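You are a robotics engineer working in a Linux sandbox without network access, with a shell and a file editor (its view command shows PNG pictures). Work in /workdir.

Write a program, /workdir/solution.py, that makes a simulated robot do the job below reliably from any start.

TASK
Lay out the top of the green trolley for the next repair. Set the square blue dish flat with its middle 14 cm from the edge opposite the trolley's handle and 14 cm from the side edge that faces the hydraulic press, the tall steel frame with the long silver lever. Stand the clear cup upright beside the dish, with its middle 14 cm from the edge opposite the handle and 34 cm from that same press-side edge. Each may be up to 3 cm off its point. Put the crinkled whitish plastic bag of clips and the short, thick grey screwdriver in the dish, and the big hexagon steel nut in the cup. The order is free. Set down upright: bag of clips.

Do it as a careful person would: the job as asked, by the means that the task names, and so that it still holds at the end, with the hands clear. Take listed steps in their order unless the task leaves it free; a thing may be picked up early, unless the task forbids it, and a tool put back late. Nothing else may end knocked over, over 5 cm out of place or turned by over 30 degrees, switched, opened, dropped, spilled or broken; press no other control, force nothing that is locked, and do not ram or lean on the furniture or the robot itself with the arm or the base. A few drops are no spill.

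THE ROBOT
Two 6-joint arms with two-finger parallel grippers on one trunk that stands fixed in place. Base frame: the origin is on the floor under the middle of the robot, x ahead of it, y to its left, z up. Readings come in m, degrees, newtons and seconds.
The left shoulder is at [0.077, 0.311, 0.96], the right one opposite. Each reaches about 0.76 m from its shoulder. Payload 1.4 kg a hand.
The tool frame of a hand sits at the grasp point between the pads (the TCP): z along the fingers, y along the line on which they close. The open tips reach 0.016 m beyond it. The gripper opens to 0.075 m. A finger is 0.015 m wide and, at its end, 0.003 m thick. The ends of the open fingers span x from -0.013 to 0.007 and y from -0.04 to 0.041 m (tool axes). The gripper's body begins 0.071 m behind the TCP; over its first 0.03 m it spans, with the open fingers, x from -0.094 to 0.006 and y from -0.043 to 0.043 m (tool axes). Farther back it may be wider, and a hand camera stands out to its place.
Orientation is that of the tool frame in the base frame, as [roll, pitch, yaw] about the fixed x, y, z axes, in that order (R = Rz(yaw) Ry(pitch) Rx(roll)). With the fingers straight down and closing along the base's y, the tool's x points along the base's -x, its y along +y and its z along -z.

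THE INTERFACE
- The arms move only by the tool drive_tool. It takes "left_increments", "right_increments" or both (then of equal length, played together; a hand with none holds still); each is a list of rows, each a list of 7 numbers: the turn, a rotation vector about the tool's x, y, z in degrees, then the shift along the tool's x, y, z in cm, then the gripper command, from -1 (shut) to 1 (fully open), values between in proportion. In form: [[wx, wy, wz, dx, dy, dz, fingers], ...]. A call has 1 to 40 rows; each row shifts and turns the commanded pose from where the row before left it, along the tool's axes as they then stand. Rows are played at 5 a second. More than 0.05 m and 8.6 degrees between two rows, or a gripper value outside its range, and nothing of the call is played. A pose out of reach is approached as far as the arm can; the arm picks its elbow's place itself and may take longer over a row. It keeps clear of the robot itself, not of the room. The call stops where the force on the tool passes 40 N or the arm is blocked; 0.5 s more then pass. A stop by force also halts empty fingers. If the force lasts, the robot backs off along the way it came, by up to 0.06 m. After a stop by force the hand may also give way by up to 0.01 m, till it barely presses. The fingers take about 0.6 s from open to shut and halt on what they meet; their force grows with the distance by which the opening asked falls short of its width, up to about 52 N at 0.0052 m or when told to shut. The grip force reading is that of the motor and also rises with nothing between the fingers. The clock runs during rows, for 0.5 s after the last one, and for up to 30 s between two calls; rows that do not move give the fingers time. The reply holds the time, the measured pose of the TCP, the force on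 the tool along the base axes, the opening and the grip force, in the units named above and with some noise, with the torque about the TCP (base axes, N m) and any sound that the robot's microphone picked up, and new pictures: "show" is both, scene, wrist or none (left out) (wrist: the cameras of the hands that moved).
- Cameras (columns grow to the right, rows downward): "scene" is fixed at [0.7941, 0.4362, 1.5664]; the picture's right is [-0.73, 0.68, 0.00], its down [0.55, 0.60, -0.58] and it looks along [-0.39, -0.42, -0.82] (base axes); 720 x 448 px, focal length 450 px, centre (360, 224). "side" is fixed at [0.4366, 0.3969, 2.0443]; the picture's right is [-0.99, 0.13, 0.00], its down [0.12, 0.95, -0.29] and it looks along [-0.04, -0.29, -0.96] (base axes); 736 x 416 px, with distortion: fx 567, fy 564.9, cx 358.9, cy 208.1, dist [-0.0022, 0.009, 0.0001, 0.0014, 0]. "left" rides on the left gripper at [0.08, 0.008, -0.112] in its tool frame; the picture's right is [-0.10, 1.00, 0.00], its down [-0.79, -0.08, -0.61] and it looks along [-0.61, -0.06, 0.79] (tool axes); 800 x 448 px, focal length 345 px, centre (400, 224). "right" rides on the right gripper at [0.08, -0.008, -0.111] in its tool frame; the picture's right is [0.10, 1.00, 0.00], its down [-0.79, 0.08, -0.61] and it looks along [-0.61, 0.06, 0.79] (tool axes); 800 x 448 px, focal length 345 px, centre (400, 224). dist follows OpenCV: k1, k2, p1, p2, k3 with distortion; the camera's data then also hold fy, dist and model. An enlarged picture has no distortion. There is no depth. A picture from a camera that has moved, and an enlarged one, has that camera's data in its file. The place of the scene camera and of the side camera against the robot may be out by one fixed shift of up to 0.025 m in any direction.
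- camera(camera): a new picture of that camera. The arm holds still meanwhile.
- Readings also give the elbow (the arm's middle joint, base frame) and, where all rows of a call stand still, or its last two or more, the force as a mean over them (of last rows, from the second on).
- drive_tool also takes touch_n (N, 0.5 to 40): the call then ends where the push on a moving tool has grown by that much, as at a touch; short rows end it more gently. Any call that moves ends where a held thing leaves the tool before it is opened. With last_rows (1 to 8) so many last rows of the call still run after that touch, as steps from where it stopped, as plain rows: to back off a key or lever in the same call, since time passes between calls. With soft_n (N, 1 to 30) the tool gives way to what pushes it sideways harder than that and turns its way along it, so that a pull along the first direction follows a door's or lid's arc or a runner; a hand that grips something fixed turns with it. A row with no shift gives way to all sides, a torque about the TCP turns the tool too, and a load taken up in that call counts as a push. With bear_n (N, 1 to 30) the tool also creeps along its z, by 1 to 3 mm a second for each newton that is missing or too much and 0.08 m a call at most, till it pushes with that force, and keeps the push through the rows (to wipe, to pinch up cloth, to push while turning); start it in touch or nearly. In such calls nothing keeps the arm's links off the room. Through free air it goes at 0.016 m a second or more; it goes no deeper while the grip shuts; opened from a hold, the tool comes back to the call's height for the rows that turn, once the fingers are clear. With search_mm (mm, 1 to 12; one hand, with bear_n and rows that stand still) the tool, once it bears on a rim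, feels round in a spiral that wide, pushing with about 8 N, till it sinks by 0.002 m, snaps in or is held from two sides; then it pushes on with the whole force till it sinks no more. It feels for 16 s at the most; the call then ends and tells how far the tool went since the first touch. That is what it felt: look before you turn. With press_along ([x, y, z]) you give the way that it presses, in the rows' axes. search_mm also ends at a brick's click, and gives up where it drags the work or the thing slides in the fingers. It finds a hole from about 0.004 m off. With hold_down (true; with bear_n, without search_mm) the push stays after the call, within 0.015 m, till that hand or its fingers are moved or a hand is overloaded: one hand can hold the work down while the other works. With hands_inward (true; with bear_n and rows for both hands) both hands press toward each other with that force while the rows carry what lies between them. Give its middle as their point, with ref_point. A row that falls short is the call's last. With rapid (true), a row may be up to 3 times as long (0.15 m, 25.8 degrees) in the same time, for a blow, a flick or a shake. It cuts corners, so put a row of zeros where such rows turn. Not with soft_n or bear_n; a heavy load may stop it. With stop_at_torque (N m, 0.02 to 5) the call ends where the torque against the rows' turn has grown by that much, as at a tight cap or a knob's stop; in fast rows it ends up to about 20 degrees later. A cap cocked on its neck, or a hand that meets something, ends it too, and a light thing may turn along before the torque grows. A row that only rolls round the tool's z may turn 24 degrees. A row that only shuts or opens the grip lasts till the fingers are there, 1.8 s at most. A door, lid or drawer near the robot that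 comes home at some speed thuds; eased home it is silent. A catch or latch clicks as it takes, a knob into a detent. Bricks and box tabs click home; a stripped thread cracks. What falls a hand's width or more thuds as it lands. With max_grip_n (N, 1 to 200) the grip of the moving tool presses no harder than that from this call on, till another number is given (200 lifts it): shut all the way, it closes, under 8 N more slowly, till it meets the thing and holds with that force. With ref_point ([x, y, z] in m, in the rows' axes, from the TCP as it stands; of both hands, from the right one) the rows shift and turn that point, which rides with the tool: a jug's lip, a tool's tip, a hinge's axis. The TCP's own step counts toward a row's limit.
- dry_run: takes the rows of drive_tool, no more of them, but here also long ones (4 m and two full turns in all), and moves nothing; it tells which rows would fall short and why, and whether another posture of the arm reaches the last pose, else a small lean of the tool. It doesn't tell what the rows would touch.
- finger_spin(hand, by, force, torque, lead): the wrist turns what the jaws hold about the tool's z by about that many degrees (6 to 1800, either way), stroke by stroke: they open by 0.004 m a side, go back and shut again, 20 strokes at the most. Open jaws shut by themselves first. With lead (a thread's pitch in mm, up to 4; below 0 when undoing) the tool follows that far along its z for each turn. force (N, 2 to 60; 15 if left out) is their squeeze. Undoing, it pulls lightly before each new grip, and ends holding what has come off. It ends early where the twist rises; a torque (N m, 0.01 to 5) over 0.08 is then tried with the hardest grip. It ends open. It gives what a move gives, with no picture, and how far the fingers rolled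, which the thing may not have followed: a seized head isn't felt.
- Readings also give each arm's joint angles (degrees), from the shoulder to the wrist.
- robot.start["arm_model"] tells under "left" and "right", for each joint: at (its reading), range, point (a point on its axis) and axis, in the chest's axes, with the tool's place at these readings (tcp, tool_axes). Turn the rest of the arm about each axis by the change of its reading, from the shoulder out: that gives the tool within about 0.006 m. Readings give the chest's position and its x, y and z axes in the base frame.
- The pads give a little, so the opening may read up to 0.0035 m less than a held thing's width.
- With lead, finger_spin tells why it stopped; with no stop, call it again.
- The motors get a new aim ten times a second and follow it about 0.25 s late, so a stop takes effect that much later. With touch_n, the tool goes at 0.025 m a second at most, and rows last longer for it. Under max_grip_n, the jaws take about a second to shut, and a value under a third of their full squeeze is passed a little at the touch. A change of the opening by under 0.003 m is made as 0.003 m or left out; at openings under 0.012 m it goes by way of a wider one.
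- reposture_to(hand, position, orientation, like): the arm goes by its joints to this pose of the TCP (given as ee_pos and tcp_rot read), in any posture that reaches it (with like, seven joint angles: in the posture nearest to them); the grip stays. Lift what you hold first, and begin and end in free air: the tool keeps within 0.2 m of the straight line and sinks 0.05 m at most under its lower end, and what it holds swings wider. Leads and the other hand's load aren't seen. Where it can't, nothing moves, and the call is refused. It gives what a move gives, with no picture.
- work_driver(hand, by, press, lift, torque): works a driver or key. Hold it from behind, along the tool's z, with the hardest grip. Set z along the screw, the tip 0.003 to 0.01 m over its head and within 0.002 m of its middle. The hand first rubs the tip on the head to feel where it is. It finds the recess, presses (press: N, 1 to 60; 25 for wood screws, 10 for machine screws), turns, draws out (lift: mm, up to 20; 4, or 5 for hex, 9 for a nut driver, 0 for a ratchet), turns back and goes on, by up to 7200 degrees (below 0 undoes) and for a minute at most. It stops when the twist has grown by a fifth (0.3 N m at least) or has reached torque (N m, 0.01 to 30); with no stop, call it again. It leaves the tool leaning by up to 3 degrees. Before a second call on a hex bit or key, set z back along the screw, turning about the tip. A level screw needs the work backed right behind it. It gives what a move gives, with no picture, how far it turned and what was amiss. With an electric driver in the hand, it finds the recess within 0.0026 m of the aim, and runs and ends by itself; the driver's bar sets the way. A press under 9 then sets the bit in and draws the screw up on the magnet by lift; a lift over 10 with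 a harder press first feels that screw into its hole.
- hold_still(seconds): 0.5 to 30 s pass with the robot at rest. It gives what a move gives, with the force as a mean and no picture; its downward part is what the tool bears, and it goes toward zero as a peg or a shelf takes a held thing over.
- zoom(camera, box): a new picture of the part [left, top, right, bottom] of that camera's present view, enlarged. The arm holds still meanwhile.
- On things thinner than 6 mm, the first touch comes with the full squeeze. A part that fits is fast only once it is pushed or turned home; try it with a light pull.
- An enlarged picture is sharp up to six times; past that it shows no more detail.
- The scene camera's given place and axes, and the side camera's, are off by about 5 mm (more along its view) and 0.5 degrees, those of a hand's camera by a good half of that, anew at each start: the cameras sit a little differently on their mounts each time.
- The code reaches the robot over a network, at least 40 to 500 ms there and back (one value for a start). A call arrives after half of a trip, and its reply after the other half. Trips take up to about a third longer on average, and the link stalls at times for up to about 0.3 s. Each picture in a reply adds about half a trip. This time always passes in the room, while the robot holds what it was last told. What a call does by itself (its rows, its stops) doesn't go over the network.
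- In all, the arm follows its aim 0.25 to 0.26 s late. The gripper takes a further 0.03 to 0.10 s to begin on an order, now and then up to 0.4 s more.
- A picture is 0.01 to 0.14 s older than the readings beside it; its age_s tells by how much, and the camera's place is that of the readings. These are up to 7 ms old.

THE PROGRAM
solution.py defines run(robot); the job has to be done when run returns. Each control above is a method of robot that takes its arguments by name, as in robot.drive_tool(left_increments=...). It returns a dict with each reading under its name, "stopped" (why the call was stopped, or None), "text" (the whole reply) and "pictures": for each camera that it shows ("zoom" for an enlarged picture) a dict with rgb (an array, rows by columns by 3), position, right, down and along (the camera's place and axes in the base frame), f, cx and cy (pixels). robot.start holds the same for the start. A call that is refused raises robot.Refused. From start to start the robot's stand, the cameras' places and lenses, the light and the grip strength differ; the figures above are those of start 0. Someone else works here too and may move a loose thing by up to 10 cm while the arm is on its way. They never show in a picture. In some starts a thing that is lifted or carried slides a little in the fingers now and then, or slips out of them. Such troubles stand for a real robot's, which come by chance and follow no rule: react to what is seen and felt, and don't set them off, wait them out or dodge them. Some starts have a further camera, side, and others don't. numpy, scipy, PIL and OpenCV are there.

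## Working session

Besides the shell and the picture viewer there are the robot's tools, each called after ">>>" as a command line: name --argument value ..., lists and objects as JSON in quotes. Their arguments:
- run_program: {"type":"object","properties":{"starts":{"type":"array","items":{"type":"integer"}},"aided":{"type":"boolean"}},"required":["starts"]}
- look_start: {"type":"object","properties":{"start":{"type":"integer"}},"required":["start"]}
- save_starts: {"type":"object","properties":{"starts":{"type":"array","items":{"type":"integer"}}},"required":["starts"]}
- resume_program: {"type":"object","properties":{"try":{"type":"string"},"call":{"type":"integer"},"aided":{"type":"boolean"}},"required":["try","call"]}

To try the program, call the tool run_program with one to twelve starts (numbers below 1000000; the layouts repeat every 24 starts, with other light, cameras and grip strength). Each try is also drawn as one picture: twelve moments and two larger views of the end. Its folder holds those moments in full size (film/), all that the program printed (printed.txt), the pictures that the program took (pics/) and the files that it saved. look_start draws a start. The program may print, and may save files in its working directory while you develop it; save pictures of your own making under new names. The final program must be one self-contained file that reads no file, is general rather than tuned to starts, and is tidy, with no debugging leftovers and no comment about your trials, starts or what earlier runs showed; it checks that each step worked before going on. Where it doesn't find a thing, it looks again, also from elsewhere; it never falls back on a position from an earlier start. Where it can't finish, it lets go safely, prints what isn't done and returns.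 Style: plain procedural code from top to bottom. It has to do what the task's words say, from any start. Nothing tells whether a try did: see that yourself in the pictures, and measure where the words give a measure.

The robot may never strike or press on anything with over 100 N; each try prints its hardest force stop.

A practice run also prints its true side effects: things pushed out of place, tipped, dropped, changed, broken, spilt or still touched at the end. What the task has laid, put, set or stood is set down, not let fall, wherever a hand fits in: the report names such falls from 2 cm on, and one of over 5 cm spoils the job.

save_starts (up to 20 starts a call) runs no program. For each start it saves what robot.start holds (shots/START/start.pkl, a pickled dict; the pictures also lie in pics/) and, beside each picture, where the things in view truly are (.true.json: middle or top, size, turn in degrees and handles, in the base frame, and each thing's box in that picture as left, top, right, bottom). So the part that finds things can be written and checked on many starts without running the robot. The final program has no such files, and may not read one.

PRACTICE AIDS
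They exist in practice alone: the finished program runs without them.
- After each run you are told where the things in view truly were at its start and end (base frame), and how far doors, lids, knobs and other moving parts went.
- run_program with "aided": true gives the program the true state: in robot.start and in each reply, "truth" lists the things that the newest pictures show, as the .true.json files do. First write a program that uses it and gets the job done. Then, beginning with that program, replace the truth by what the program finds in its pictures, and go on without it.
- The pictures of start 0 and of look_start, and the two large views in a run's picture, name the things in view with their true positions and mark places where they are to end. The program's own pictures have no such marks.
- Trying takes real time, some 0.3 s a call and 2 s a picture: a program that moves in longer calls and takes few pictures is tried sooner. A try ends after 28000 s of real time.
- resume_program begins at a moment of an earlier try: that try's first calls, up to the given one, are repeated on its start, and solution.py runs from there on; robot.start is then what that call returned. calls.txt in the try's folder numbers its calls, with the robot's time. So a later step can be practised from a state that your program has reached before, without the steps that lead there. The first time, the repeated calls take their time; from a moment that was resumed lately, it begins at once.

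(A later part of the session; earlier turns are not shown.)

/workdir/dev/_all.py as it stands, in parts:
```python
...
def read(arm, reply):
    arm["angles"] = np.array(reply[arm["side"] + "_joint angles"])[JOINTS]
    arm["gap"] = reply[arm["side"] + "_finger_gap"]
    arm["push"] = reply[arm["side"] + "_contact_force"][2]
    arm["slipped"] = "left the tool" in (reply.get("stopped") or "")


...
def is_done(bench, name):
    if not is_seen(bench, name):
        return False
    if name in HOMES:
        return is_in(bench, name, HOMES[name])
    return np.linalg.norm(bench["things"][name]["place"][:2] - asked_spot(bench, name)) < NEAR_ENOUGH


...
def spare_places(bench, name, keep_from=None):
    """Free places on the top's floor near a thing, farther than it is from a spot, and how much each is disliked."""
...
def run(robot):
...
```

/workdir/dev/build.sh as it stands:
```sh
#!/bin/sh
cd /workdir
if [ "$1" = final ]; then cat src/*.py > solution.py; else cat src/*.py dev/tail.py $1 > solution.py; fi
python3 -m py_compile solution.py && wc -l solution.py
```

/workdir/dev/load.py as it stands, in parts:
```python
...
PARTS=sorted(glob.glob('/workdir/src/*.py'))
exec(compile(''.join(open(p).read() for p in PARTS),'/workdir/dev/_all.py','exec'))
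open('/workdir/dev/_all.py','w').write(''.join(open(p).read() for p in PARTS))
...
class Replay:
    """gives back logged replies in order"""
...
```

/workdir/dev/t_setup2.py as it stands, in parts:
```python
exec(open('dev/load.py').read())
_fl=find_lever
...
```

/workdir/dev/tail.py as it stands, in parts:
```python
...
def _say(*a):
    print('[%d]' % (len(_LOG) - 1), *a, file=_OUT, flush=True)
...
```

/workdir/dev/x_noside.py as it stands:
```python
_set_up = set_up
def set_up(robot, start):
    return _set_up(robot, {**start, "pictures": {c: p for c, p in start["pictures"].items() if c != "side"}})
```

>>> run_program --starts '[15,39]' --aided true

```text
start 15: the program ran to its end; ended at 288 s after 172 calls; force stops 0; side effects: none; picture: runs/027_start15/film.png
truly, at the start (base frame, m): weight tray middle [0.6, 0.12, 0.737], turned 0.0 degrees; tool trolley top tray top [0.515, -0.015, 0.725], turned 0.0 degrees; bag of clips middle [0.449, -0.151, 0.778], turned 90.0 degrees; weight tray top [0.6, 0.12, 0.728], turned 0.0 degrees; mixing cup middle [0.55, -0.08, 0.775], turned 0.0 degrees; nut middle [0.34, -0.15, 0.738], turned 0.0 degrees; stubby screwdriver middle [0.432, -0.228, 0.743], turned 4.0 degrees; hydraulic press pump lever middle [0.656, 0.302, 0.87], turned to -0.0 degrees (shut 0.0, open 20.0); open carton middle [0.645, -0.225, 0.792], turned 2.0 degrees; worn brake pad middle [0.645, -0.229, 0.751], turned 2.0 degrees
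truly, at the end (base frame, m): weight tray middle [0.411, 0.109, 0.737], turned 0.0 degrees; tool trolley top tray top [0.515, -0.015, 0.725], turned 0.0 degrees; bag of clips middle [0.405, 0.162, 0.782], turned 88.0 degrees; weight tray top [0.411, 0.109, 0.728], turned 0.0 degrees; mixing cup middle [0.406, -0.085, 0.775], turned -1.0 degrees; nut middle [0.395, -0.072, 0.742], turned -31.0 degrees; stubby screwdriver middle [0.407, 0.066, 0.747], turned 0.0 degrees
truly, parts that move: hydraulic press pump lever turns from 0 (shut) to 20 (open) degrees: -0 at the start, -0 to -0 on the way, -0 at the end; hydraulic press release knob turns from 0 (shut) to 90 (open) degrees: 0 at the start, 0 to 0 on the way, 0 at the end
calls 173 real 459

start 39: the program ran to its end; ended at 310 s after 167 calls; force stops 0; side effects: none; picture: runs/027_start39/film.png
truly, at the start (base frame, m): weight tray middle [0.6, 0.12, 0.737], turned 0.0 degrees; tool trolley top tray top [0.515, -0.015, 0.725], turned 0.0 degrees; bag of clips middle [0.449, -0.151, 0.778], turned 90.0 degrees; weight tray top [0.6, 0.12, 0.728], turned 0.0 degrees; mixing cup middle [0.55, -0.08, 0.775], turned 0.0 degrees; nut middle [0.34, -0.15, 0.738], turned 0.0 degrees; stubby screwdriver middle [0.432, -0.228, 0.743], turned 4.0 degrees; hydraulic press pump lever middle [0.656, 0.302, 0.87], turned to -0.0 degrees (shut 0.0, open 20.0); open carton middle [0.645, -0.225, 0.792], turned 2.0 degrees; worn brake pad middle [0.645, -0.229, 0.751], turned 2.0 degrees
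truly, at the end (base frame, m): weight tray middle [0.412, 0.11, 0.737], turned 0.0 degrees; tool trolley top tray top [0.515, -0.015, 0.725], turned 0.0 degrees; bag of clips middle [0.413, 0.163, 0.782], turned 88.0 degrees; weight tray top [0.412, 0.11, 0.728], turned 0.0 degrees; mixing cup middle [0.408, -0.087, 0.775], turned -2.0 degrees; nut middle [0.398, -0.078, 0.743], turned 43.0 degrees; stubby screwdriver middle [0.412, 0.066, 0.747], turned 0.0 degrees; hydraulic press pump lever middle [0.656, 0.302, 0.87], turned to -0.0 degrees (shut 0.0, open 20.0)
truly, parts that move: hydraulic press pump lever turns from 0 (shut) to 20 (open) degrees: -0 at the start, -0 to -0 on the way, -0 at the end; hydraulic press release knob turns from 0 (shut) to 90 (open) degrees: 0 at the start, 0 to 0 on the way, 0 at the end
calls 168 real 486
```

```bash
cd /workdir && cat > dev/t_cover.py <<'EOF'
exec(open('dev/load.py').read())
import ast
hit=set()
def tr(f,e,a):
    if f.f_code.co_filename!='/workdir/dev/_all.py': return None
    hit.add(f.f_lineno); return tr
sys.settrace(tr)
try: run(Replay(sys.argv[1]))
except Exception as e: print('replay ended',repr(e))
sys.settrace(None)
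pickle.dump(hit,open(f'/tmp/hit_{sys.argv[1]}.pkl','wb'))
EOF
(OMP_NUM_THREADS=1 timeout 560 python3 dev/t_cover.py 027_start15 &  OMP_NUM_THREADS=1 timeout 560 python3 dev/t_cover.py 027_start39; wait)
python3 - <<'EOF'
import ast,pickle,glob
hit=set().union(*[pickle.load(open(f,'rb')) for f in glob.glob('/tmp/hit_*.pkl')])
src=open('/workdir/dev/_all.py').read(); L=src.split('\n')
for f in ast.parse(src).body:
    if isinstance(f,ast.FunctionDef):
        miss=[n.lineno for n in ast.walk(f) if isinstance(n,ast.stmt) and n is not f and not(isinstance(n,ast.Expr) and isinstance(n.value,ast.Constant)) and not hit&set(range(n.lineno,n.end_lineno+1))]
        if miss: print(f.name,len(miss),[L[i-1].strip()[:50] for i in sorted(miss)][:7])
EOF
```

```text
replay ended AssertionError((1, 'drive_tool', 'zoom'))
replay ended AssertionError((2, 'drive_tool', 'zoom'))
wrapped 1 ['return (degrees + period / 2) % period - period / ']
raised 1 ['return frame(height * UP, np.eye(3)) @ pose']
pose_gap 2 ['swing = turn_of(goal[..., :3, :3] @ np.swapaxes(po', 'return np.concatenate([goal[..., :3, 3] - pose[...']
moved_view 1 ['return {**view, "p": view["p"] + change[:3], "R": ']
floor_pattern 15 ['points = map_points()', 'pixels = project(view, points)', 'g_r, g_b, light = view["paint"]', 'floor = ((view["g_b"] > 0.62 * g_b) & (view["g_b"]', 'floor = cv2.erode(cv2.morphologyEx(np.uint8(floor)', 'at_rim = points + (view["p"] - points) * RIM_HEIGH', 'clear = (np.maximum(np.abs(at_rim), np.abs(points)']
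extend_map 4 ['pattern, weight = floor_pattern(view)', 'fresh = (weight > 0) & ~floor_map["known"]', 'floor_map["pattern"][fresh] = pattern[fresh]', 'floor_map["known"] |= fresh']
match_floor 19 ['pattern, weight = floor_pattern(view)', 'points, half, cells = map_points(), 14, int(reach ', 'known = np.pad(floor_map["pattern"], cells + half)', 'known = known + np.float32(np.random.default_rng(0', 'pattern, usable = np.pad(pattern, half), np.pad(we', 'share = cv2.blur(np.float32(weight > 0), (2 * half', 'stride = 7 if (share > 0.6).sum() < 15000 else 12']
floor_misfit 3 ['rays = np.c_[(pixels - view["c"]) / view["f"], np.', 'hits = view["p"] + rays * (view["p"][2] / np.maxim', 'return (hits - places)[:, :2]']
register 21 ['doubt = np.repeat([shift_doubt, turn_doubt], 3)', 'change = np.zeros(6)', 'wide = min(0.09, 2.5 * shift_doubt + 2.5 * np.radi', 'for reach in (wide, 0.012, 0.006):', 'places, pixels = match_floor(floor_map, moved_view', 'if len(places) < 8:', 'return None']
box_ring 1 ['return np.array([[x0, y0, z], [x1, y0, z], [x1, y1']
round_ring 2 ['angles = np.arange(corners) * 2 * np.pi / corners', 'return np.c_[rx * np.cos(angles), ry * np.sin(angl']
rod 1 ['return np.array([round_ring(r, r, x, 12)[:, [2, 0,']
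skin 6 ['points = []', 'for low, high in zip(rings[:-1], rings[1:]):', 'for ring in np.linspace(low, high, 2 + int(np.lina', 'for a, b in zip(ring, np.roll(ring, -1, 0)):', 'points.append(np.linspace(a, b, 1 + int(np.linalg.', 'return np.vstack(points)']
hand_parts 6 ['sections = [(0.016, -0.007, 0, 0.003), (-0.011, -0', 'fingers = [np.array([box_ring(back, 0.007, side * ', 'body = np.array([box_ring(-0.094, 0.007, -0.044, 0', 'wrist = np.array([round_ring(r, r, z, 12) - [0.044', 'camera = rod([(-0.01, 0.008), (0.065, 0.008), (0.0', 'return fingers + [body, wrist, camera]']
thing_parts 1 ['return [placed(part.reshape(-1, 3), thing["place"]']
walls 2 ['foot = placed(box_ring(-half_x, half_x, -half_y, h', 'return [np.array([a, b, a + height * UP, b + heigh']
add_colours 12 ['def ramp(value, width):', 'return np.clip(0.5 + value / width, 0, 1)', '_, g_b, light = view["paint"]', 'view["blue"] = ramp(view["g_r"] - view["g_b"] - 0.', 'view["yellow"] = ramp(view["g_b"] - 1.0, 0.4)', 'view["lit"] = ramp(view["light"] - light + 1.15, 0', 'view["pale"] = ramp(0.68 * g_b - view["g_b"], 0.4 ']
evidence 11 ['rim = silhouette(view, walls(*TOP_HALF, RIM_HEIGHT', 'if name == "dish":', 'says = view["blue"] * view["over top"] - (1 - view', 'elif name == "carton":', 'says = view["yellow"] - (1 - view["yellow"]) * (1 ', 'if "dish" in others:', 'rim |= silhouette(view, walls(DISH_HALF, DISH_HALF']
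outline 16 ['points, outward = [np.zeros((0, 3))], [np.zeros((0', 'for part in SHAPES[shape]:', 'corners = part.reshape(-1, 3)', 'pixels = project(view, placed(corners, place))', 'if (pixels[:, 0] <= -1e4).any():', 'continue', 'hull = cv2.convexHull(np.float32(pixels), returnPo']
cup_mouth 5 ['step = max(0.003, 2.2 * np.linalg.norm(view["p"] -', 'inner, on, outer = (project(view, placed(round_rin', 'shine = view["light"] - view["g_b"]', 'ridge = sample(shine, on) - np.maximum(sample(shin', 'return (np.clip(ridge / 0.15, -0.3, 1) * sample(~v']
nut_face 5 ['hole, face, beyond = (project(view, placed(round_r', 'depth = sample(view["light"], face) - sample(view[', 'bright = sample(says, face)', 'edge = bright.mean(-1) - sample(says, beyond).mean', 'return (np.clip(depth / 1.2, 0, 1) * np.maximum(br']
nut_flats 5 ['across = [(-0.0195, 0.0143), (-0.013, 0.0205), (0,', 'points = np.array([[x, y, z] for x in (-0.0165, -0', 'on_nut = np.pad(np.ones((3, 3), bool), 1).ravel()', 'shown = sample(says, project(view, placed(points, ', 'return np.maximum(shown, 0.2 * shown)[:, on_nut].m']
cup_is_filled 14 ['cup = things["cup"]["place"][:3]', 'spots = cup + grid(*[np.linspace(-0.035, 0.035, 71', 'others = [part for name in things if name not in (', 'edges = []', 'for view in views:', 'pixels = project(view, spots)', 'at_mouth = spots + (view["p"] - spots) * CUP_HEIGH']
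rest_height 4 ['if "dish" not in others:', 'return np.zeros(len(places))', 'dish = others["dish"]["place"]', 'return DISH_FLOOR * (np.abs((places[:, :2] - dish[']
fit_thing 47 ['earlier, others = things.get(name), {other: things', 'says = [evidence(view, name, others) for view in v', 'body = SHAPES[shape][0].reshape(-1, 3)', 'middle = (body.min(0) + body.max(0)) / 2', 'spots = SKINS[shape][np.random.default_rng(0).choi', 'spots = middle + (spots - middle) * np.linspace(0.', 'step = 0.003 if name in ("cup", "nut") else 0.01']
find_lever 17 ['def ends(trials):', 'return np.stack([np.c_[np.full(len(trials), x), tr', 'def band(trials):', 'points = np.moveaxis(np.linspace(*np.moveaxis(ends', 'total = 0', 'for view, image in zip(views, steel):', 'across = np.cross(points - view["p"], points[:, -1']
fit_fingers 14 ['corners = np.array([[0.007, 0.0065, -0.0065], [0.0', 'counts = (14, 5, 10, 8)', 'edge = np.vstack([np.linspace(a, b, n) for a, b, n', 'points = np.vstack([edge * [1, side, 1] for side i', 'along = np.vstack([side * np.diff(project(view, co', 'outward = along[:, ::-1] * [-1, 1] / np.linalg.nor', 'shade = np.sqrt(view["rgb"][..., 1])']
forward 9 ['link, axes, points = frame(np.zeros(angles.shape[:', 'for k, (axis, point) in enumerate(zip(chain["axis"', 'axes.append(link[..., :3, :3] @ axis)', 'points.append(link[..., :3, :3] @ point + link[...', 'swing = turn(np.multiply.outer(angles[..., k] - ch', 'link = link @ frame(point - swing @ point, swing)', 'tool, axes, points = link @ chain["tool"], np.stac']
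inverse 13 ['weights, (low, high) = np.repeat([1, 0.0018], 3), ', 'angles = np.broadcast_to(angles, goal.shape[:-2] +', 'for _ in range(rounds):', 'tool, rates, _ = forward(chain, angles)', 'miss, rates = pose_gap(tool, goal) * weights, rate', 'pull = (miss[..., None, :] @ rates)[..., 0, :]', 'free = ~((angles <= low) & (pull < 0) | (angles >=']
reach_margin 6 ['chain = arm["true"]', 'angles, miss = inverse(chain, poses, chain["at"] *', 'left = np.minimum((angles - chain["range"][0]) / [', 'camera = np.linalg.inv(arm["chest"]) @ forward(arm', 'clear = (camera[..., 0, 3] > TRUNK_FRONT) | (camer', 'return np.where((miss < 0.001) & clear, left.min(-']
hand_pose 1 ['return forward(arm["true"], arm["angles"])[0]']
attitude 1 ['return Rotation.from_matrix(arm["chest"][:3, :3].T']
between 4 ['shares = np.asarray(shares)[:, None]', 'angles = (1 - shares) * attitude(arm, start) + sha', 'axes = arm["chest"][:3, :3] @ Rotation.from_euler(', 'return frame((1 - shares) * start[:3, 3] + shares ']
calibrate 19 ['doubt = np.r_[[0.025] * 3, np.tile(np.repeat([2.5,', 'noise = np.repeat([0.0015, 0.3], 3)', 'rows, sides = [np.diag(1 / doubt)], [np.zeros(len(', 'for k, arm in enumerate(arms):', 'for angles, camera in arm["sightings"]:', 'tool, rates, _ = forward(arm["told"], angles)', 'row = np.zeros((6, len(doubt)))']
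camera_mount 2 ['shift = np.median(arm["tip shifts"], 0) if arm["ti', 'return frame(-shift, np.eye(3)) @ arm["mount"]']
arm_parts 2 ['tool, _, points = forward(arm["true"], arm["angles', 'return [posed(part.reshape(-1, 3), tool) for part ']
play 13 ['for first in range(0, len(aims), 40):', 'poses = forward(arm["told"], np.vstack([arm["aim"]', 'steps = np.linalg.inv(poses[:-1]) @ poses[1:]', 'rows = np.c_[turn_of(steps[:, :3, :3]), 100 * step', 'reply = robot.drive_tool(**{arm["side"] + "_increm', 'if "out of reach" in reply["text"] and not reply["', 'reply = {**reply, "stopped": "out of reach"}']
drive 21 ['way = [hand_pose(arm)]', 'for pose in poses:', 'swing = np.abs(attitude(arm, pose) - attitude(arm,', 'count = int(max(np.linalg.norm(pose_gap(way[-1], p', 'shares = np.arange(1, count + 1) / count', 'way += list(between(arm, way[-1], pose, shares * s', 'angles, aims = arm["angles"], [arm["aim"]]']
settle 8 ['for _ in range(4):', 'now = hand_pose(arm)', 'shift, swing = np.linalg.norm(pose_gap(now, pose).', 'if shift < within and swing < 3:', 'break', 'if not drive(robot, arm, [pose if swing > 2 else f', 'return False']
set_fingers 2 ['arm["fingers"] = 2 * gap / FULL_GAP - 1', 'return play(robot, arm, np.array([arm["aim"]] * 3)']
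place_trolley 1 ['return None']
set_up 20 ['return None', 'for view, quality, camera, told in sorted(rims, ke', 'if bench["fixed"]:', 'view = register(bench["floor"], seen_from(view, to', 'if view is not None and (bench["fixed"] or quality', 'extend_map(bench["floor"], view)', 'bench["fixed"][camera] = {"box": zoom_box(wide[cam']
place_hand_view 11 ['if arm["gap"] > 0.02 and arm["fingers"] > -1 and l', 'shift = fit_fingers(seen_from(view, arm["mount"]),', 'arm["tip shifts"] += [] if shift is None else [shi', 'view = seen_from(view, hand_pose(arm) @ camera_mou', 'for doubt in ((0.005, 1.5), (0.015, 4)) if arm["si', 'registered = register(bench["floor"], view, *doubt', 'if registered is not None:']
look 13 ['robot, views = bench["robot"], []', 'for arm in arms:', 'picture = play(robot, arm, arm["aim"][None], show=', 'view = place_hand_view(bench, arm, make_view(pictu', 'arm["sighted"] = view is not None', 'if view is not None:', 'other = [part for each in bench["arms"] if each is']
locate 14 ['things, moved = bench["things"], []', 'for name in names if views else ():', 'earlier = things.get(name)', 'found = fit_thing(views, name, name if earlier is ', 'found["seen"] = found["marks"].max() >= LEAST_MARK', 'if earlier is not None:', 'earlier["seen"] = found["seen"]']
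search 8 ['things = bench["things"]', 'locate(bench, views, [name for name in NAMES if no', 'if views and not is_seen(bench, "nut"):', 'lying = fit_thing(views, "nut", "lying nut", thing', 'if lying["marks"].max() >= LEAST_MARK["lying nut"]', 'things["nut"] = {**lying, "seen": True}', 'elif is_seen(bench, "cup") and cup_is_filled(views']
is_seen 1 ['return name in bench["things"] and bench["things"]']
map_room 18 ['rim = np.array([box_ring(-x, x, -y, y, RIM_HEIGHT)', 'posts = grid(*(np.r_[-half + np.arange(0, 0.022, 0', 'points = [skin(rim, 0.002), posts]', 'for name, thing in bench["things"].items():', 'if name not in left_out:', 'with_flap = [1, 1, 1.5 if name == "carton" else 1]', 'points.append(placed(SKINS[thing["shape"]] * with_']
clearance 6 ['least = []', 'for chunk in np.array_split(poses, 1 + len(poses) ', 'cells = (posed(points, chunk) + [ROOM_HALF, ROOM_H', 'i, j, k = np.moveaxis(np.clip(cells.astype(int), 0', 'least.append(room[k, i, j].min(-1))', 'return np.concatenate(least)']
hand_points 2 ['swept = grid([-0.007, 0.007], np.arange(-gap / 2, ', 'return np.vstack([skin(part, 0.005 if k < 2 else 0']
thing_points 3 ['parts = SHAPES[shape]', 'soles = [skin(np.array([part[0], part[0] * 0 + par', 'return np.vstack([skin(part, 0.007) for part in pa']
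holds_on 8 ['holds, dislikes = [], []', 'headings = (0,) if "nut" in shape else (0, 180)', 'for (k, spot), around, heading, lean in itertools.', 'axes = yawed(heading) @ turn([0, -lean, 0]) @ FING', 'holds.append(frame_at([0, 0, 0, around]) @ frame(s', 'askew = shape == "lying nut" and around % 90 > 0', 'dislikes.append(0.003 * (k > 0) + 0.01 * askew + (']
plan_carry 20 ['back = np.linalg.inv(hold)', 'points = np.vstack([hand_points(grip["held"][1]), ', 'aside = np.cross(UP, goal[:3] - start[:3])', 'aside /= np.linalg.norm(aside) + 1e-9', 'ways = []', 'for lift in LIFTS:', 'first, last = (raised(frame_at(place), max(0, lift']
plan_move 31 ['shape, place = bench["things"][name]["shape"], ben', 'thing = frame_at(place)', 'pick_map, room = map_room(bench, [name]), map_room', 'goal_room = clearance(room, thing_points(shape), f', 'goals, dislikes, goal_room = (each[goal_room > ENO', 'options = []', 'for arm, grip in itertools.product(bench["arms"], ']
asked_spot 2 ['edge = TOP_HALF + RIM_HALF_WIDTH', 'return np.array([FROM_FAR_EDGE - edge[0], bench["p']
home_spot 1 ['return bench["things"][HOMES[name]]["place"] * [1,']
is_in 8 ['things = bench["things"]', 'if name not in things or home not in things:', 'return False', 'inverse_home = np.linalg.inv(frame_at(things[home]', 'if home == "cup":', 'return np.linalg.norm(posed(things[name]["place"][', 'points = posed(placed(SKINS[things[name]["shape"]]']
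contents 1 ['return [name for name in HOMES if home in FROM_PRE']
is_done 5 ['if not is_seen(bench, name):', 'return False', 'if name in HOMES:', 'return is_in(bench, name, HOMES[name])', 'return np.linalg.norm(bench["things"][name]["place']
goals_of 13 ['things = bench["things"]', 'if name not in HOMES:', 'headings = np.arange(0, 360, 90 if name == "dish" ', 'return grid(*asked_spot(bench, name)[:, None], [0]', 'home = things[HOMES[name]]["place"]', 'if name == "nut":', 'return grid(*home[:2, None], [CUP_HEIGHT + 0.02], ']
deep_in_cup 6 ['points = posed(hand_points(gap), frame_at(above * ', 'shifts = grid(*[np.arange(-0.012, 0.013, 0.002)] *', 'outside = np.linalg.norm(points[:, :2] + shifts[:,', 'heights = CUP_HEIGHT + 0.003 - np.where(outside, p', 'best = np.argmin(heights + 0.2 * np.linalg.norm(sh', 'return np.r_[above[:2] + shifts[best], heights[bes']
spare_places 8 ['things = bench["things"]', 'place = things[name]["place"]', 'goals = place * [1, 1, 0, 1] + grid(*[np.arange(-0', 'good = (np.abs(goals[:, :2]) < TOP_HALF).all(1)', 'good &= rest_height(goals, {key: things[key] for k', 'if keep_from is not None:', 'good &= np.linalg.norm(goals[:, :2] - keep_from[:2']
plan_clearing 10 ['things = bench["things"]', 'for spot in (things[name]["place"], goals_of(bench', 'others = [other for other in ORDER if other != nam', 'for other in sorted(others, key=lambda other: np.l', 'plan = plan_move(bench, other, *spare_places(bench', 'if plan is not None:', 'after = {**bench, "things": {**things, other: {**t']
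plan_next 12 ['waiting = [name for name in ORDER if not is_done(b', 'waiting.sort(key=lambda name: name != bench["clear', 'for name in waiting:', 'plan = plan_move(bench, name, *goals_of(bench, nam', 'if plan is not None:', 'return plan', 'for name in waiting:']
at_height 1 ['return raised(pose, max(0, height - pose[2, 3]))']
park 8 ['pose = hand_pose(arm)', 'if np.linalg.norm(pose_gap(pose, arm["rest"])[:3])', 'return', 'if pose[2, 3] < TRAVEL_HEIGHT:', 'drive(robot, arm, [raised(pose, 0.035)], 0.008)', 'drive(robot, arm, [at_height(pose, TRAVEL_HEIGHT +', 'arm["fingers"] = 1.0']
second_sight 7 ['for side, inward in (("left", -20), ("right", 20))', 'arm = make_arm(robot.start, side, np.eye(4))', 'axes = yawed(inward) @ turn([0, -30, 0]) @ FINGERS', 'drive(robot, arm, [frame(arm["rest"][:3, 3] + [0.0', 'readings = robot.hold_still(seconds=0.5)', 'pictures = {camera: robot.camera(camera=camera)["p', 'return {**robot.start, **readings, "pictures": pic']
vantage 7 ['options = []', 'for arm, short in itertools.product(bench["arms"],', 'way = spot - arm["true"]["point"][0, :2]', 'axes = yawed(np.degrees(np.arctan2(way[1], way[0])', 'pose = frame([*(spot - short * way / np.linalg.nor', 'options.append((min(reach_margin(arm, pose), 4) - ', 'return max(options, key=lambda option: option[0])[']
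survey 14 ['robot, things = bench["robot"], bench["things"]', 'for arm in bench["arms"]:', 'park(robot, arm)', 'for name, thing in things.items():', 'thing.update(shape=name, seen=False)', 'search(bench, look(bench, bench["arms"]))', 'spots = [things[name]["place"][:2] for name in ORD']
take 24 ['robot, things, name, arm, grip = bench["robot"], b', 'def grasp():', 'return frame_at(things[name]["place"]) @ plan["hol', 'def missed():', 'bench["misses"].append(plan)', 'above = SKINS[things[name]["shape"]][:, 2].max() +', 'sighted, seen = False, any(miss["name"] == name fo']
is_held 2 ['least, most = grip["held"]', 'return least <= arm["gap"] <= most']
is_lost 1 ['return arm["slipped"] or arm["gap"] < 0.001']
ride_along 7 ['things, pose = bench["things"], hand_pose(arm) @ n', 'old = things[name]["place"]', 'swing = wrapped(heading_of(pose) - old[3])', 'change = frame_at([*pose[:3, 3], old[3] + swing]) ', 'for each in [name] + contents(bench, name):', 'place = things[each]["place"]', 'things[each]["place"] = np.r_[posed(place[None, :3']
carry 18 ['robot, things, name, arm, grip = bench["robot"], b', 'others = [each for each in NAMES if each not in [n', 'for _ in range(4):', 'first, *rest = (pose @ np.linalg.inv(plan["hold"])', 'arrived = (drive(robot, arm, [first], 0.008) and i', 'ride_along(bench, name, arm, hold)', 'if is_lost(arm):']
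set_down 12 ['height = hand_pose(arm)[2, 3] - pose[2, 3]', 'settle(robot, arm, raised(pose, height), 0.004)', 'if height > 0.025 and not is_lost(arm) and drive(r', 'settle(robot, arm, raised(pose, 0.016), 0.003)', 'for height in (0.007, 0.001, -0.003):', 'if is_lost(arm) or not drive(robot, arm, [raised(p', 'break']
move 11 ['robot, name, arm = bench["robot"], plan["name"], p', 'hold = take(bench, plan)', 'if hold is None:', 'return', 'goal = carry(bench, plan, hold)', 'if goal is not None:', 'if goal[2] > CUP_HEIGHT:']
run 13 ['if bench is None:', 'print("Nothing is done: the trolley or the press b', 'return', 'survey(bench)', 'for _ in range(MOST_MOVES):', 'plan = plan_next(bench)', 'if plan is None:']
```

```bash
cd /workdir && sed -i "s#^import ast#exec(open('dev/x_noside.py').read())#" dev/t_cover.py && (timeout 570 python3 dev/t_cover.py 027_start15 &  timeout 570 python3 dev/t_cover.py 027_start39; wait)
python3 - <<'EOF' | cut -c1-260 | tail -32
import ast,pickle,glob
hit=set().union(*[pickle.load(open(f,'rb')) for f in glob.glob('/tmp/hit_*.pkl')])
src=open('/workdir/dev/_all.py').read(); L=src.split('\n')
for f in ast.parse(src).body:
    if isinstance(f,ast.FunctionDef):
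        miss=[n.lineno for n in ast.walk(f) if isinstance(n,ast.stmt) and n is not f and not(isinstance(n,ast.Expr) and isinstance(n.value,ast.Constant)) and not hit&set(range(n.lineno,n.end_lineno+1))]
        if miss: print(f.name,len(miss),[L[i-1].strip()[:40] for i in sorted(miss)][:5])
EOF
```

```text
register 3 ['return None', 'return None', 'return None']
play 3 ['reply = {**reply, "stopped": "out of rea', 'aim_where_it_is(arm)', 'break']
drive 1 ['return False']
settle 1 ['return False']
set_up 3 ['view = register(bench["floor"], seen_fro', 'return None', 'return None']
place_hand_view 1 ['return None']
search 1 ['things["nut"] = {**lying, "seen": True}']
plan_move 3 ['if missed["grip"] is grip and missed["ar', 'hold_dislikes += 0.015 * (np.linalg.norm', 'holds, hold_dislikes, pick_room, pick_re']
is_in 1 ['return False']
is_done 1 ['return False']
spare_places 8 ['things = bench["things"]', 'place = things[name]["place"]', 'goals = place * [1, 1, 0, 1] + grid(*[np', 'good = (np.abs(goals[:, :2]) < TOP_HALF)', 'good &= rest_height(goals, {key: things[']
plan_clearing 10 ['things = bench["things"]', 'for spot in (things[name]["place"], goal', 'others = [other for other in ORDER if ot', 'for other in sorted(others, key=lambda o', 'plan = plan_move(bench, other, *spare_pl']
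plan_next 4 ['plan = plan_move(bench, name, *goals_of(', 'if plan is not None:', 'bench["cleared for"] = name', 'return plan']
vantage 7 ['options = []', 'for arm, short in itertools.product(benc', 'way = spot - arm["true"]["point"][0, :2]', 'axes = yawed(np.degrees(np.arctan2(way[1', 'pose = frame([*(spot - short * way / np.']
survey 4 ['arm, pose = vantage(bench, spot)', 'drive(robot, arm, [pose])', 'search(bench, look(bench, [arm]))', 'park(robot, arm)']
take 6 ['bench["misses"].append(plan)', 'return missed()', 'return missed()', 'return missed()', 'set_fingers(robot, arm, grip["take"])']
carry 6 ['return None', 'break', 'plan = (plan_move(bench, name, *goals_of', 'if plan is None:', 'break']
set_down 2 ['break', 'break']
run 3 ['print("Nothing is done: the trolley or t', 'return', 'print(f"Not done: the {name}", "isn\'t in']
```

```bash
cd /workdir && cat > dev/x_force.py <<'EOF'

_F = {'search': 0, 'carry': set(), 'held': None, 'aside': ['bag'], 'nogoal': {'screwdriver'}}
_search0, _locate0, _carry0, _next0, _move0 = search, locate, carry, plan_next, plan_move
def search(bench, views):
    _search0(bench, views); _F['search'] += 1
    if _F['search'] <= 4:
        bench['things'].pop('screwdriver', None); _say('FORCED unseen')
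def carry(bench, plan, hold):
    _F['held'] = plan['name']; out = _carry0(bench, plan, hold); _F['held'] = None
    return out
def locate(bench, views, names):
    out = _locate0(bench, views, names)
    if _F['held'] and _F['held'] not in _F['carry']:
        _F['carry'].add(_F['held']); _say('FORCED moved'); return out + ['carton']
    return out
def plan_move(bench, name, *a, **k):
    if k.get('in_hand') and name in _F['nogoal']:
        _F['nogoal'].discard(name); _say('FORCED no goal'); return None
    return _move0(bench, name, *a, **k)
def plan_next(bench):
    if _F['aside'] and is_done(bench, 'dish'):
        n = _F['aside'].pop(); _say('FORCED aside', n)
        p = plan_move(bench, n, *spare_places(bench, n, bench['things']['nut']['place']))
        if p is not None: return p
    return _next0(bench)
EOF
sh dev/build.sh "dev/x_force.py"
```

```text
1508 solution.py
```

>>> run_program --starts '[36,33]' --aided true

```text
start 36: the program ran to its end; ended at 364 s after 211 calls; force stops 0; side effects: none; picture: runs/028_start36/film.png
truly, at the start (base frame, m): weight tray middle [0.65, 0.12, 0.737], turned 0.0 degrees; tool trolley top tray top [0.565, -0.015, 0.725], turned 0.0 degrees; bag of clips middle [0.499, -0.151, 0.778], turned 90.0 degrees; weight tray top [0.65, 0.12, 0.728], turned 0.0 degrees; mixing cup middle [0.6, -0.08, 0.775], turned 0.0 degrees; nut middle [0.39, -0.15, 0.738], turned 0.0 degrees; stubby screwdriver middle [0.482, -0.228, 0.743], turned 4.0 degrees
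truly, at the end (base frame, m): weight tray middle [0.462, 0.107, 0.737], turned 0.0 degrees; tool trolley top tray top [0.565, -0.015, 0.725], turned 0.0 degrees; bag of clips middle [0.416, 0.109, 0.782], turned 177.0 degrees; weight tray top [0.462, 0.107, 0.728], turned 0.0 degrees; mixing cup middle [0.456, -0.09, 0.775], turned -6.0 degrees; nut middle [0.467, -0.082, 0.742], turned -9.0 degrees; stubby screwdriver middle [0.509, 0.105, 0.747], turned 91.0 degrees
truly, parts that move: hydraulic press pump lever turns from 0 (shut) to 20 (open) degrees: -0 at the start, -0 to -0 on the way, -0 at the end; hydraulic press release knob turns from 0 (shut) to 90 (open) degrees: 0 at the start, 0 to 0 on the way, 0 at the end
calls 212 real 616

start 33: the program ran to its end; ended at 362 s after 211 calls; force stops 0; side effects: none; picture: runs/028_start33/film.png
truly, at the start (base frame, m): weight tray middle [0.6, 0.17, 0.737], turned 0.0 degrees; tool trolley top tray top [0.515, 0.035, 0.725], turned 0.0 degrees; bag of clips middle [0.449, -0.101, 0.778], turned 90.0 degrees; weight tray top [0.6, 0.17, 0.728], turned 0.0 degrees; mixing cup middle [0.55, -0.03, 0.775], turned 0.0 degrees; nut middle [0.34, -0.1, 0.738], turned 0.0 degrees; stubby screwdriver middle [0.432, -0.178, 0.743], turned 4.0 degrees; hydraulic press pump lever middle [0.656, 0.352, 0.87], turned to -0.0 degrees (shut 0.0, open 20.0)
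truly, at the end (base frame, m): weight tray middle [0.411, 0.16, 0.737], turned -1.0 degrees; tool trolley top tray top [0.515, 0.035, 0.725], turned 0.0 degrees; bag of clips middle [0.364, 0.167, 0.782], turned 177.0 degrees; weight tray top [0.411, 0.16, 0.728], turned -1.0 degrees; mixing cup middle [0.409, -0.04, 0.775], turned -6.0 degrees; nut middle [0.406, -0.045, 0.742], turned 32.0 degrees; stubby screwdriver middle [0.455, 0.16, 0.747], turned 88.0 degrees; hydraulic press pump lever middle [0.656, 0.352, 0.87], turned to -0.0 degrees (shut 0.0, open 20.0)
truly, parts that move: hydraulic press pump lever turns from 0 (shut) to 20 (open) degrees: -0 at the start, -0 to -0 on the way, -0 at the end; hydraulic press release knob turns from 0 (shut) to 90 (open) degrees: 0 at the start, 0 to 0 on the way, 0 at the end
calls 212 real 616
```

```bash
cd /workdir && grep -E "FORCED|PLAN|STOPPED|!!" runs/028_start36/trace.txt | cut -c1-150; grep -cE "FORCED" runs/028_start33/trace.txt; grep -E "STOPPED|!!" runs/028_start33/trace.txt | cut -c1-200; sh dev/build.sh final && cp solution.py dev/solution_final_v12.py && awk 'length>120' solution.py; python3 -m pyflakes solution.py 2>&1 | head -3; grep -nE "open\(|pickle|truth|imread" solution.py
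```

```text
[8] FORCED unseen
[12] FORCED unseen
[17] FORCED unseen
[22] FORCED unseen
[28] PLAN dish [ 0.085  0.136  0.    -0.199] left pick [-0.012  0.11   0.023] [-90. -30.] put [-0.202  0.1    0.023] [-90. -30.] via [-0.107  0.105  0
[48] FORCED moved
[48] PLAN dish [-0.104  0.122  0.023 -0.254] left pick [-0.202  0.096  0.043] [-90. -30.] put [-0.204  0.099  0.021] [-90. -30.] via [-0.203  0.098  0
[65] FORCED aside bag
[65] PLAN bag [-0.067 -0.133  0.     1.88 ] right pick [-0.087 -0.134  0.064] [  2. -40.] put [-0.027 -0.164  0.064] [  2. -40.] via [-0.057 -0.149  0
[82] FORCED moved
[82] PLAN bag [-0.007 -0.164  0.046  2.039] right pick [-0.027 -0.165  0.112] [  2. -40.] put [-0.154  0.103  0.069] [ 90. -40.] via [-0.094 -0.035  0
[101] PLAN screwdriver [-0.083 -0.212  0.     3.815] right pick [-0.106 -0.214  0.021] [  4. -40.] put [-0.058  0.099  0.024] [ 90. -40.] via [-0.131 
[120] FORCED moved
[120] FORCED no goal
[120] PLAN screwdriver None
[134] PLAN cup [ 0.035 -0.065  0.     0.   ] right pick [ 0.011 -0.032  0.094] [ 30. -30.] put [-0.129 -0.041  0.094] [ 30. -30.] via [-0.059 -0.037  
[156] FORCED moved
[156] PLAN cup [-0.103 -0.073  0.017  0.238] right pick [-0.127 -0.041  0.106] [ 30. -30.] put [-0.129 -0.042  0.089] [ 30. -30.] via [-0.128 -0.042  
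[173] PLAN nut [-0.175 -0.134  0.     0.   ] right pick [-0.179 -0.136  0.032] [ 30. -30.] put [-0.111 -0.074  0.152] [ 30. -30.] via [-0.145 -0.105  
[191] FORCED moved
[191] PLAN nut [-0.11  -0.073  0.116  0.247] right pick [-0.113 -0.074  0.147] [ 30. -30.] put [-0.111 -0.075  0.15 ] [ 30. -30.] via [-0.112 -0.075  
11
[89]   !! drive_tool stopped in row 4 (right hand): the force on the tool changed by as much as was asked; the commanded pose now lies on the row's line, as far along as the tool got []
[89] drive r t165 [-0.152  0.126  0.084] [ 89. -20.  -0.] err [ 0.6 -0.4  6.4] [ 0.2 -0.4 -0. ] F [1.4, 2.6, 0.5] gap 0.0484 STOPPED
1402 solution.py
python3.13: No module named pyflakes
```

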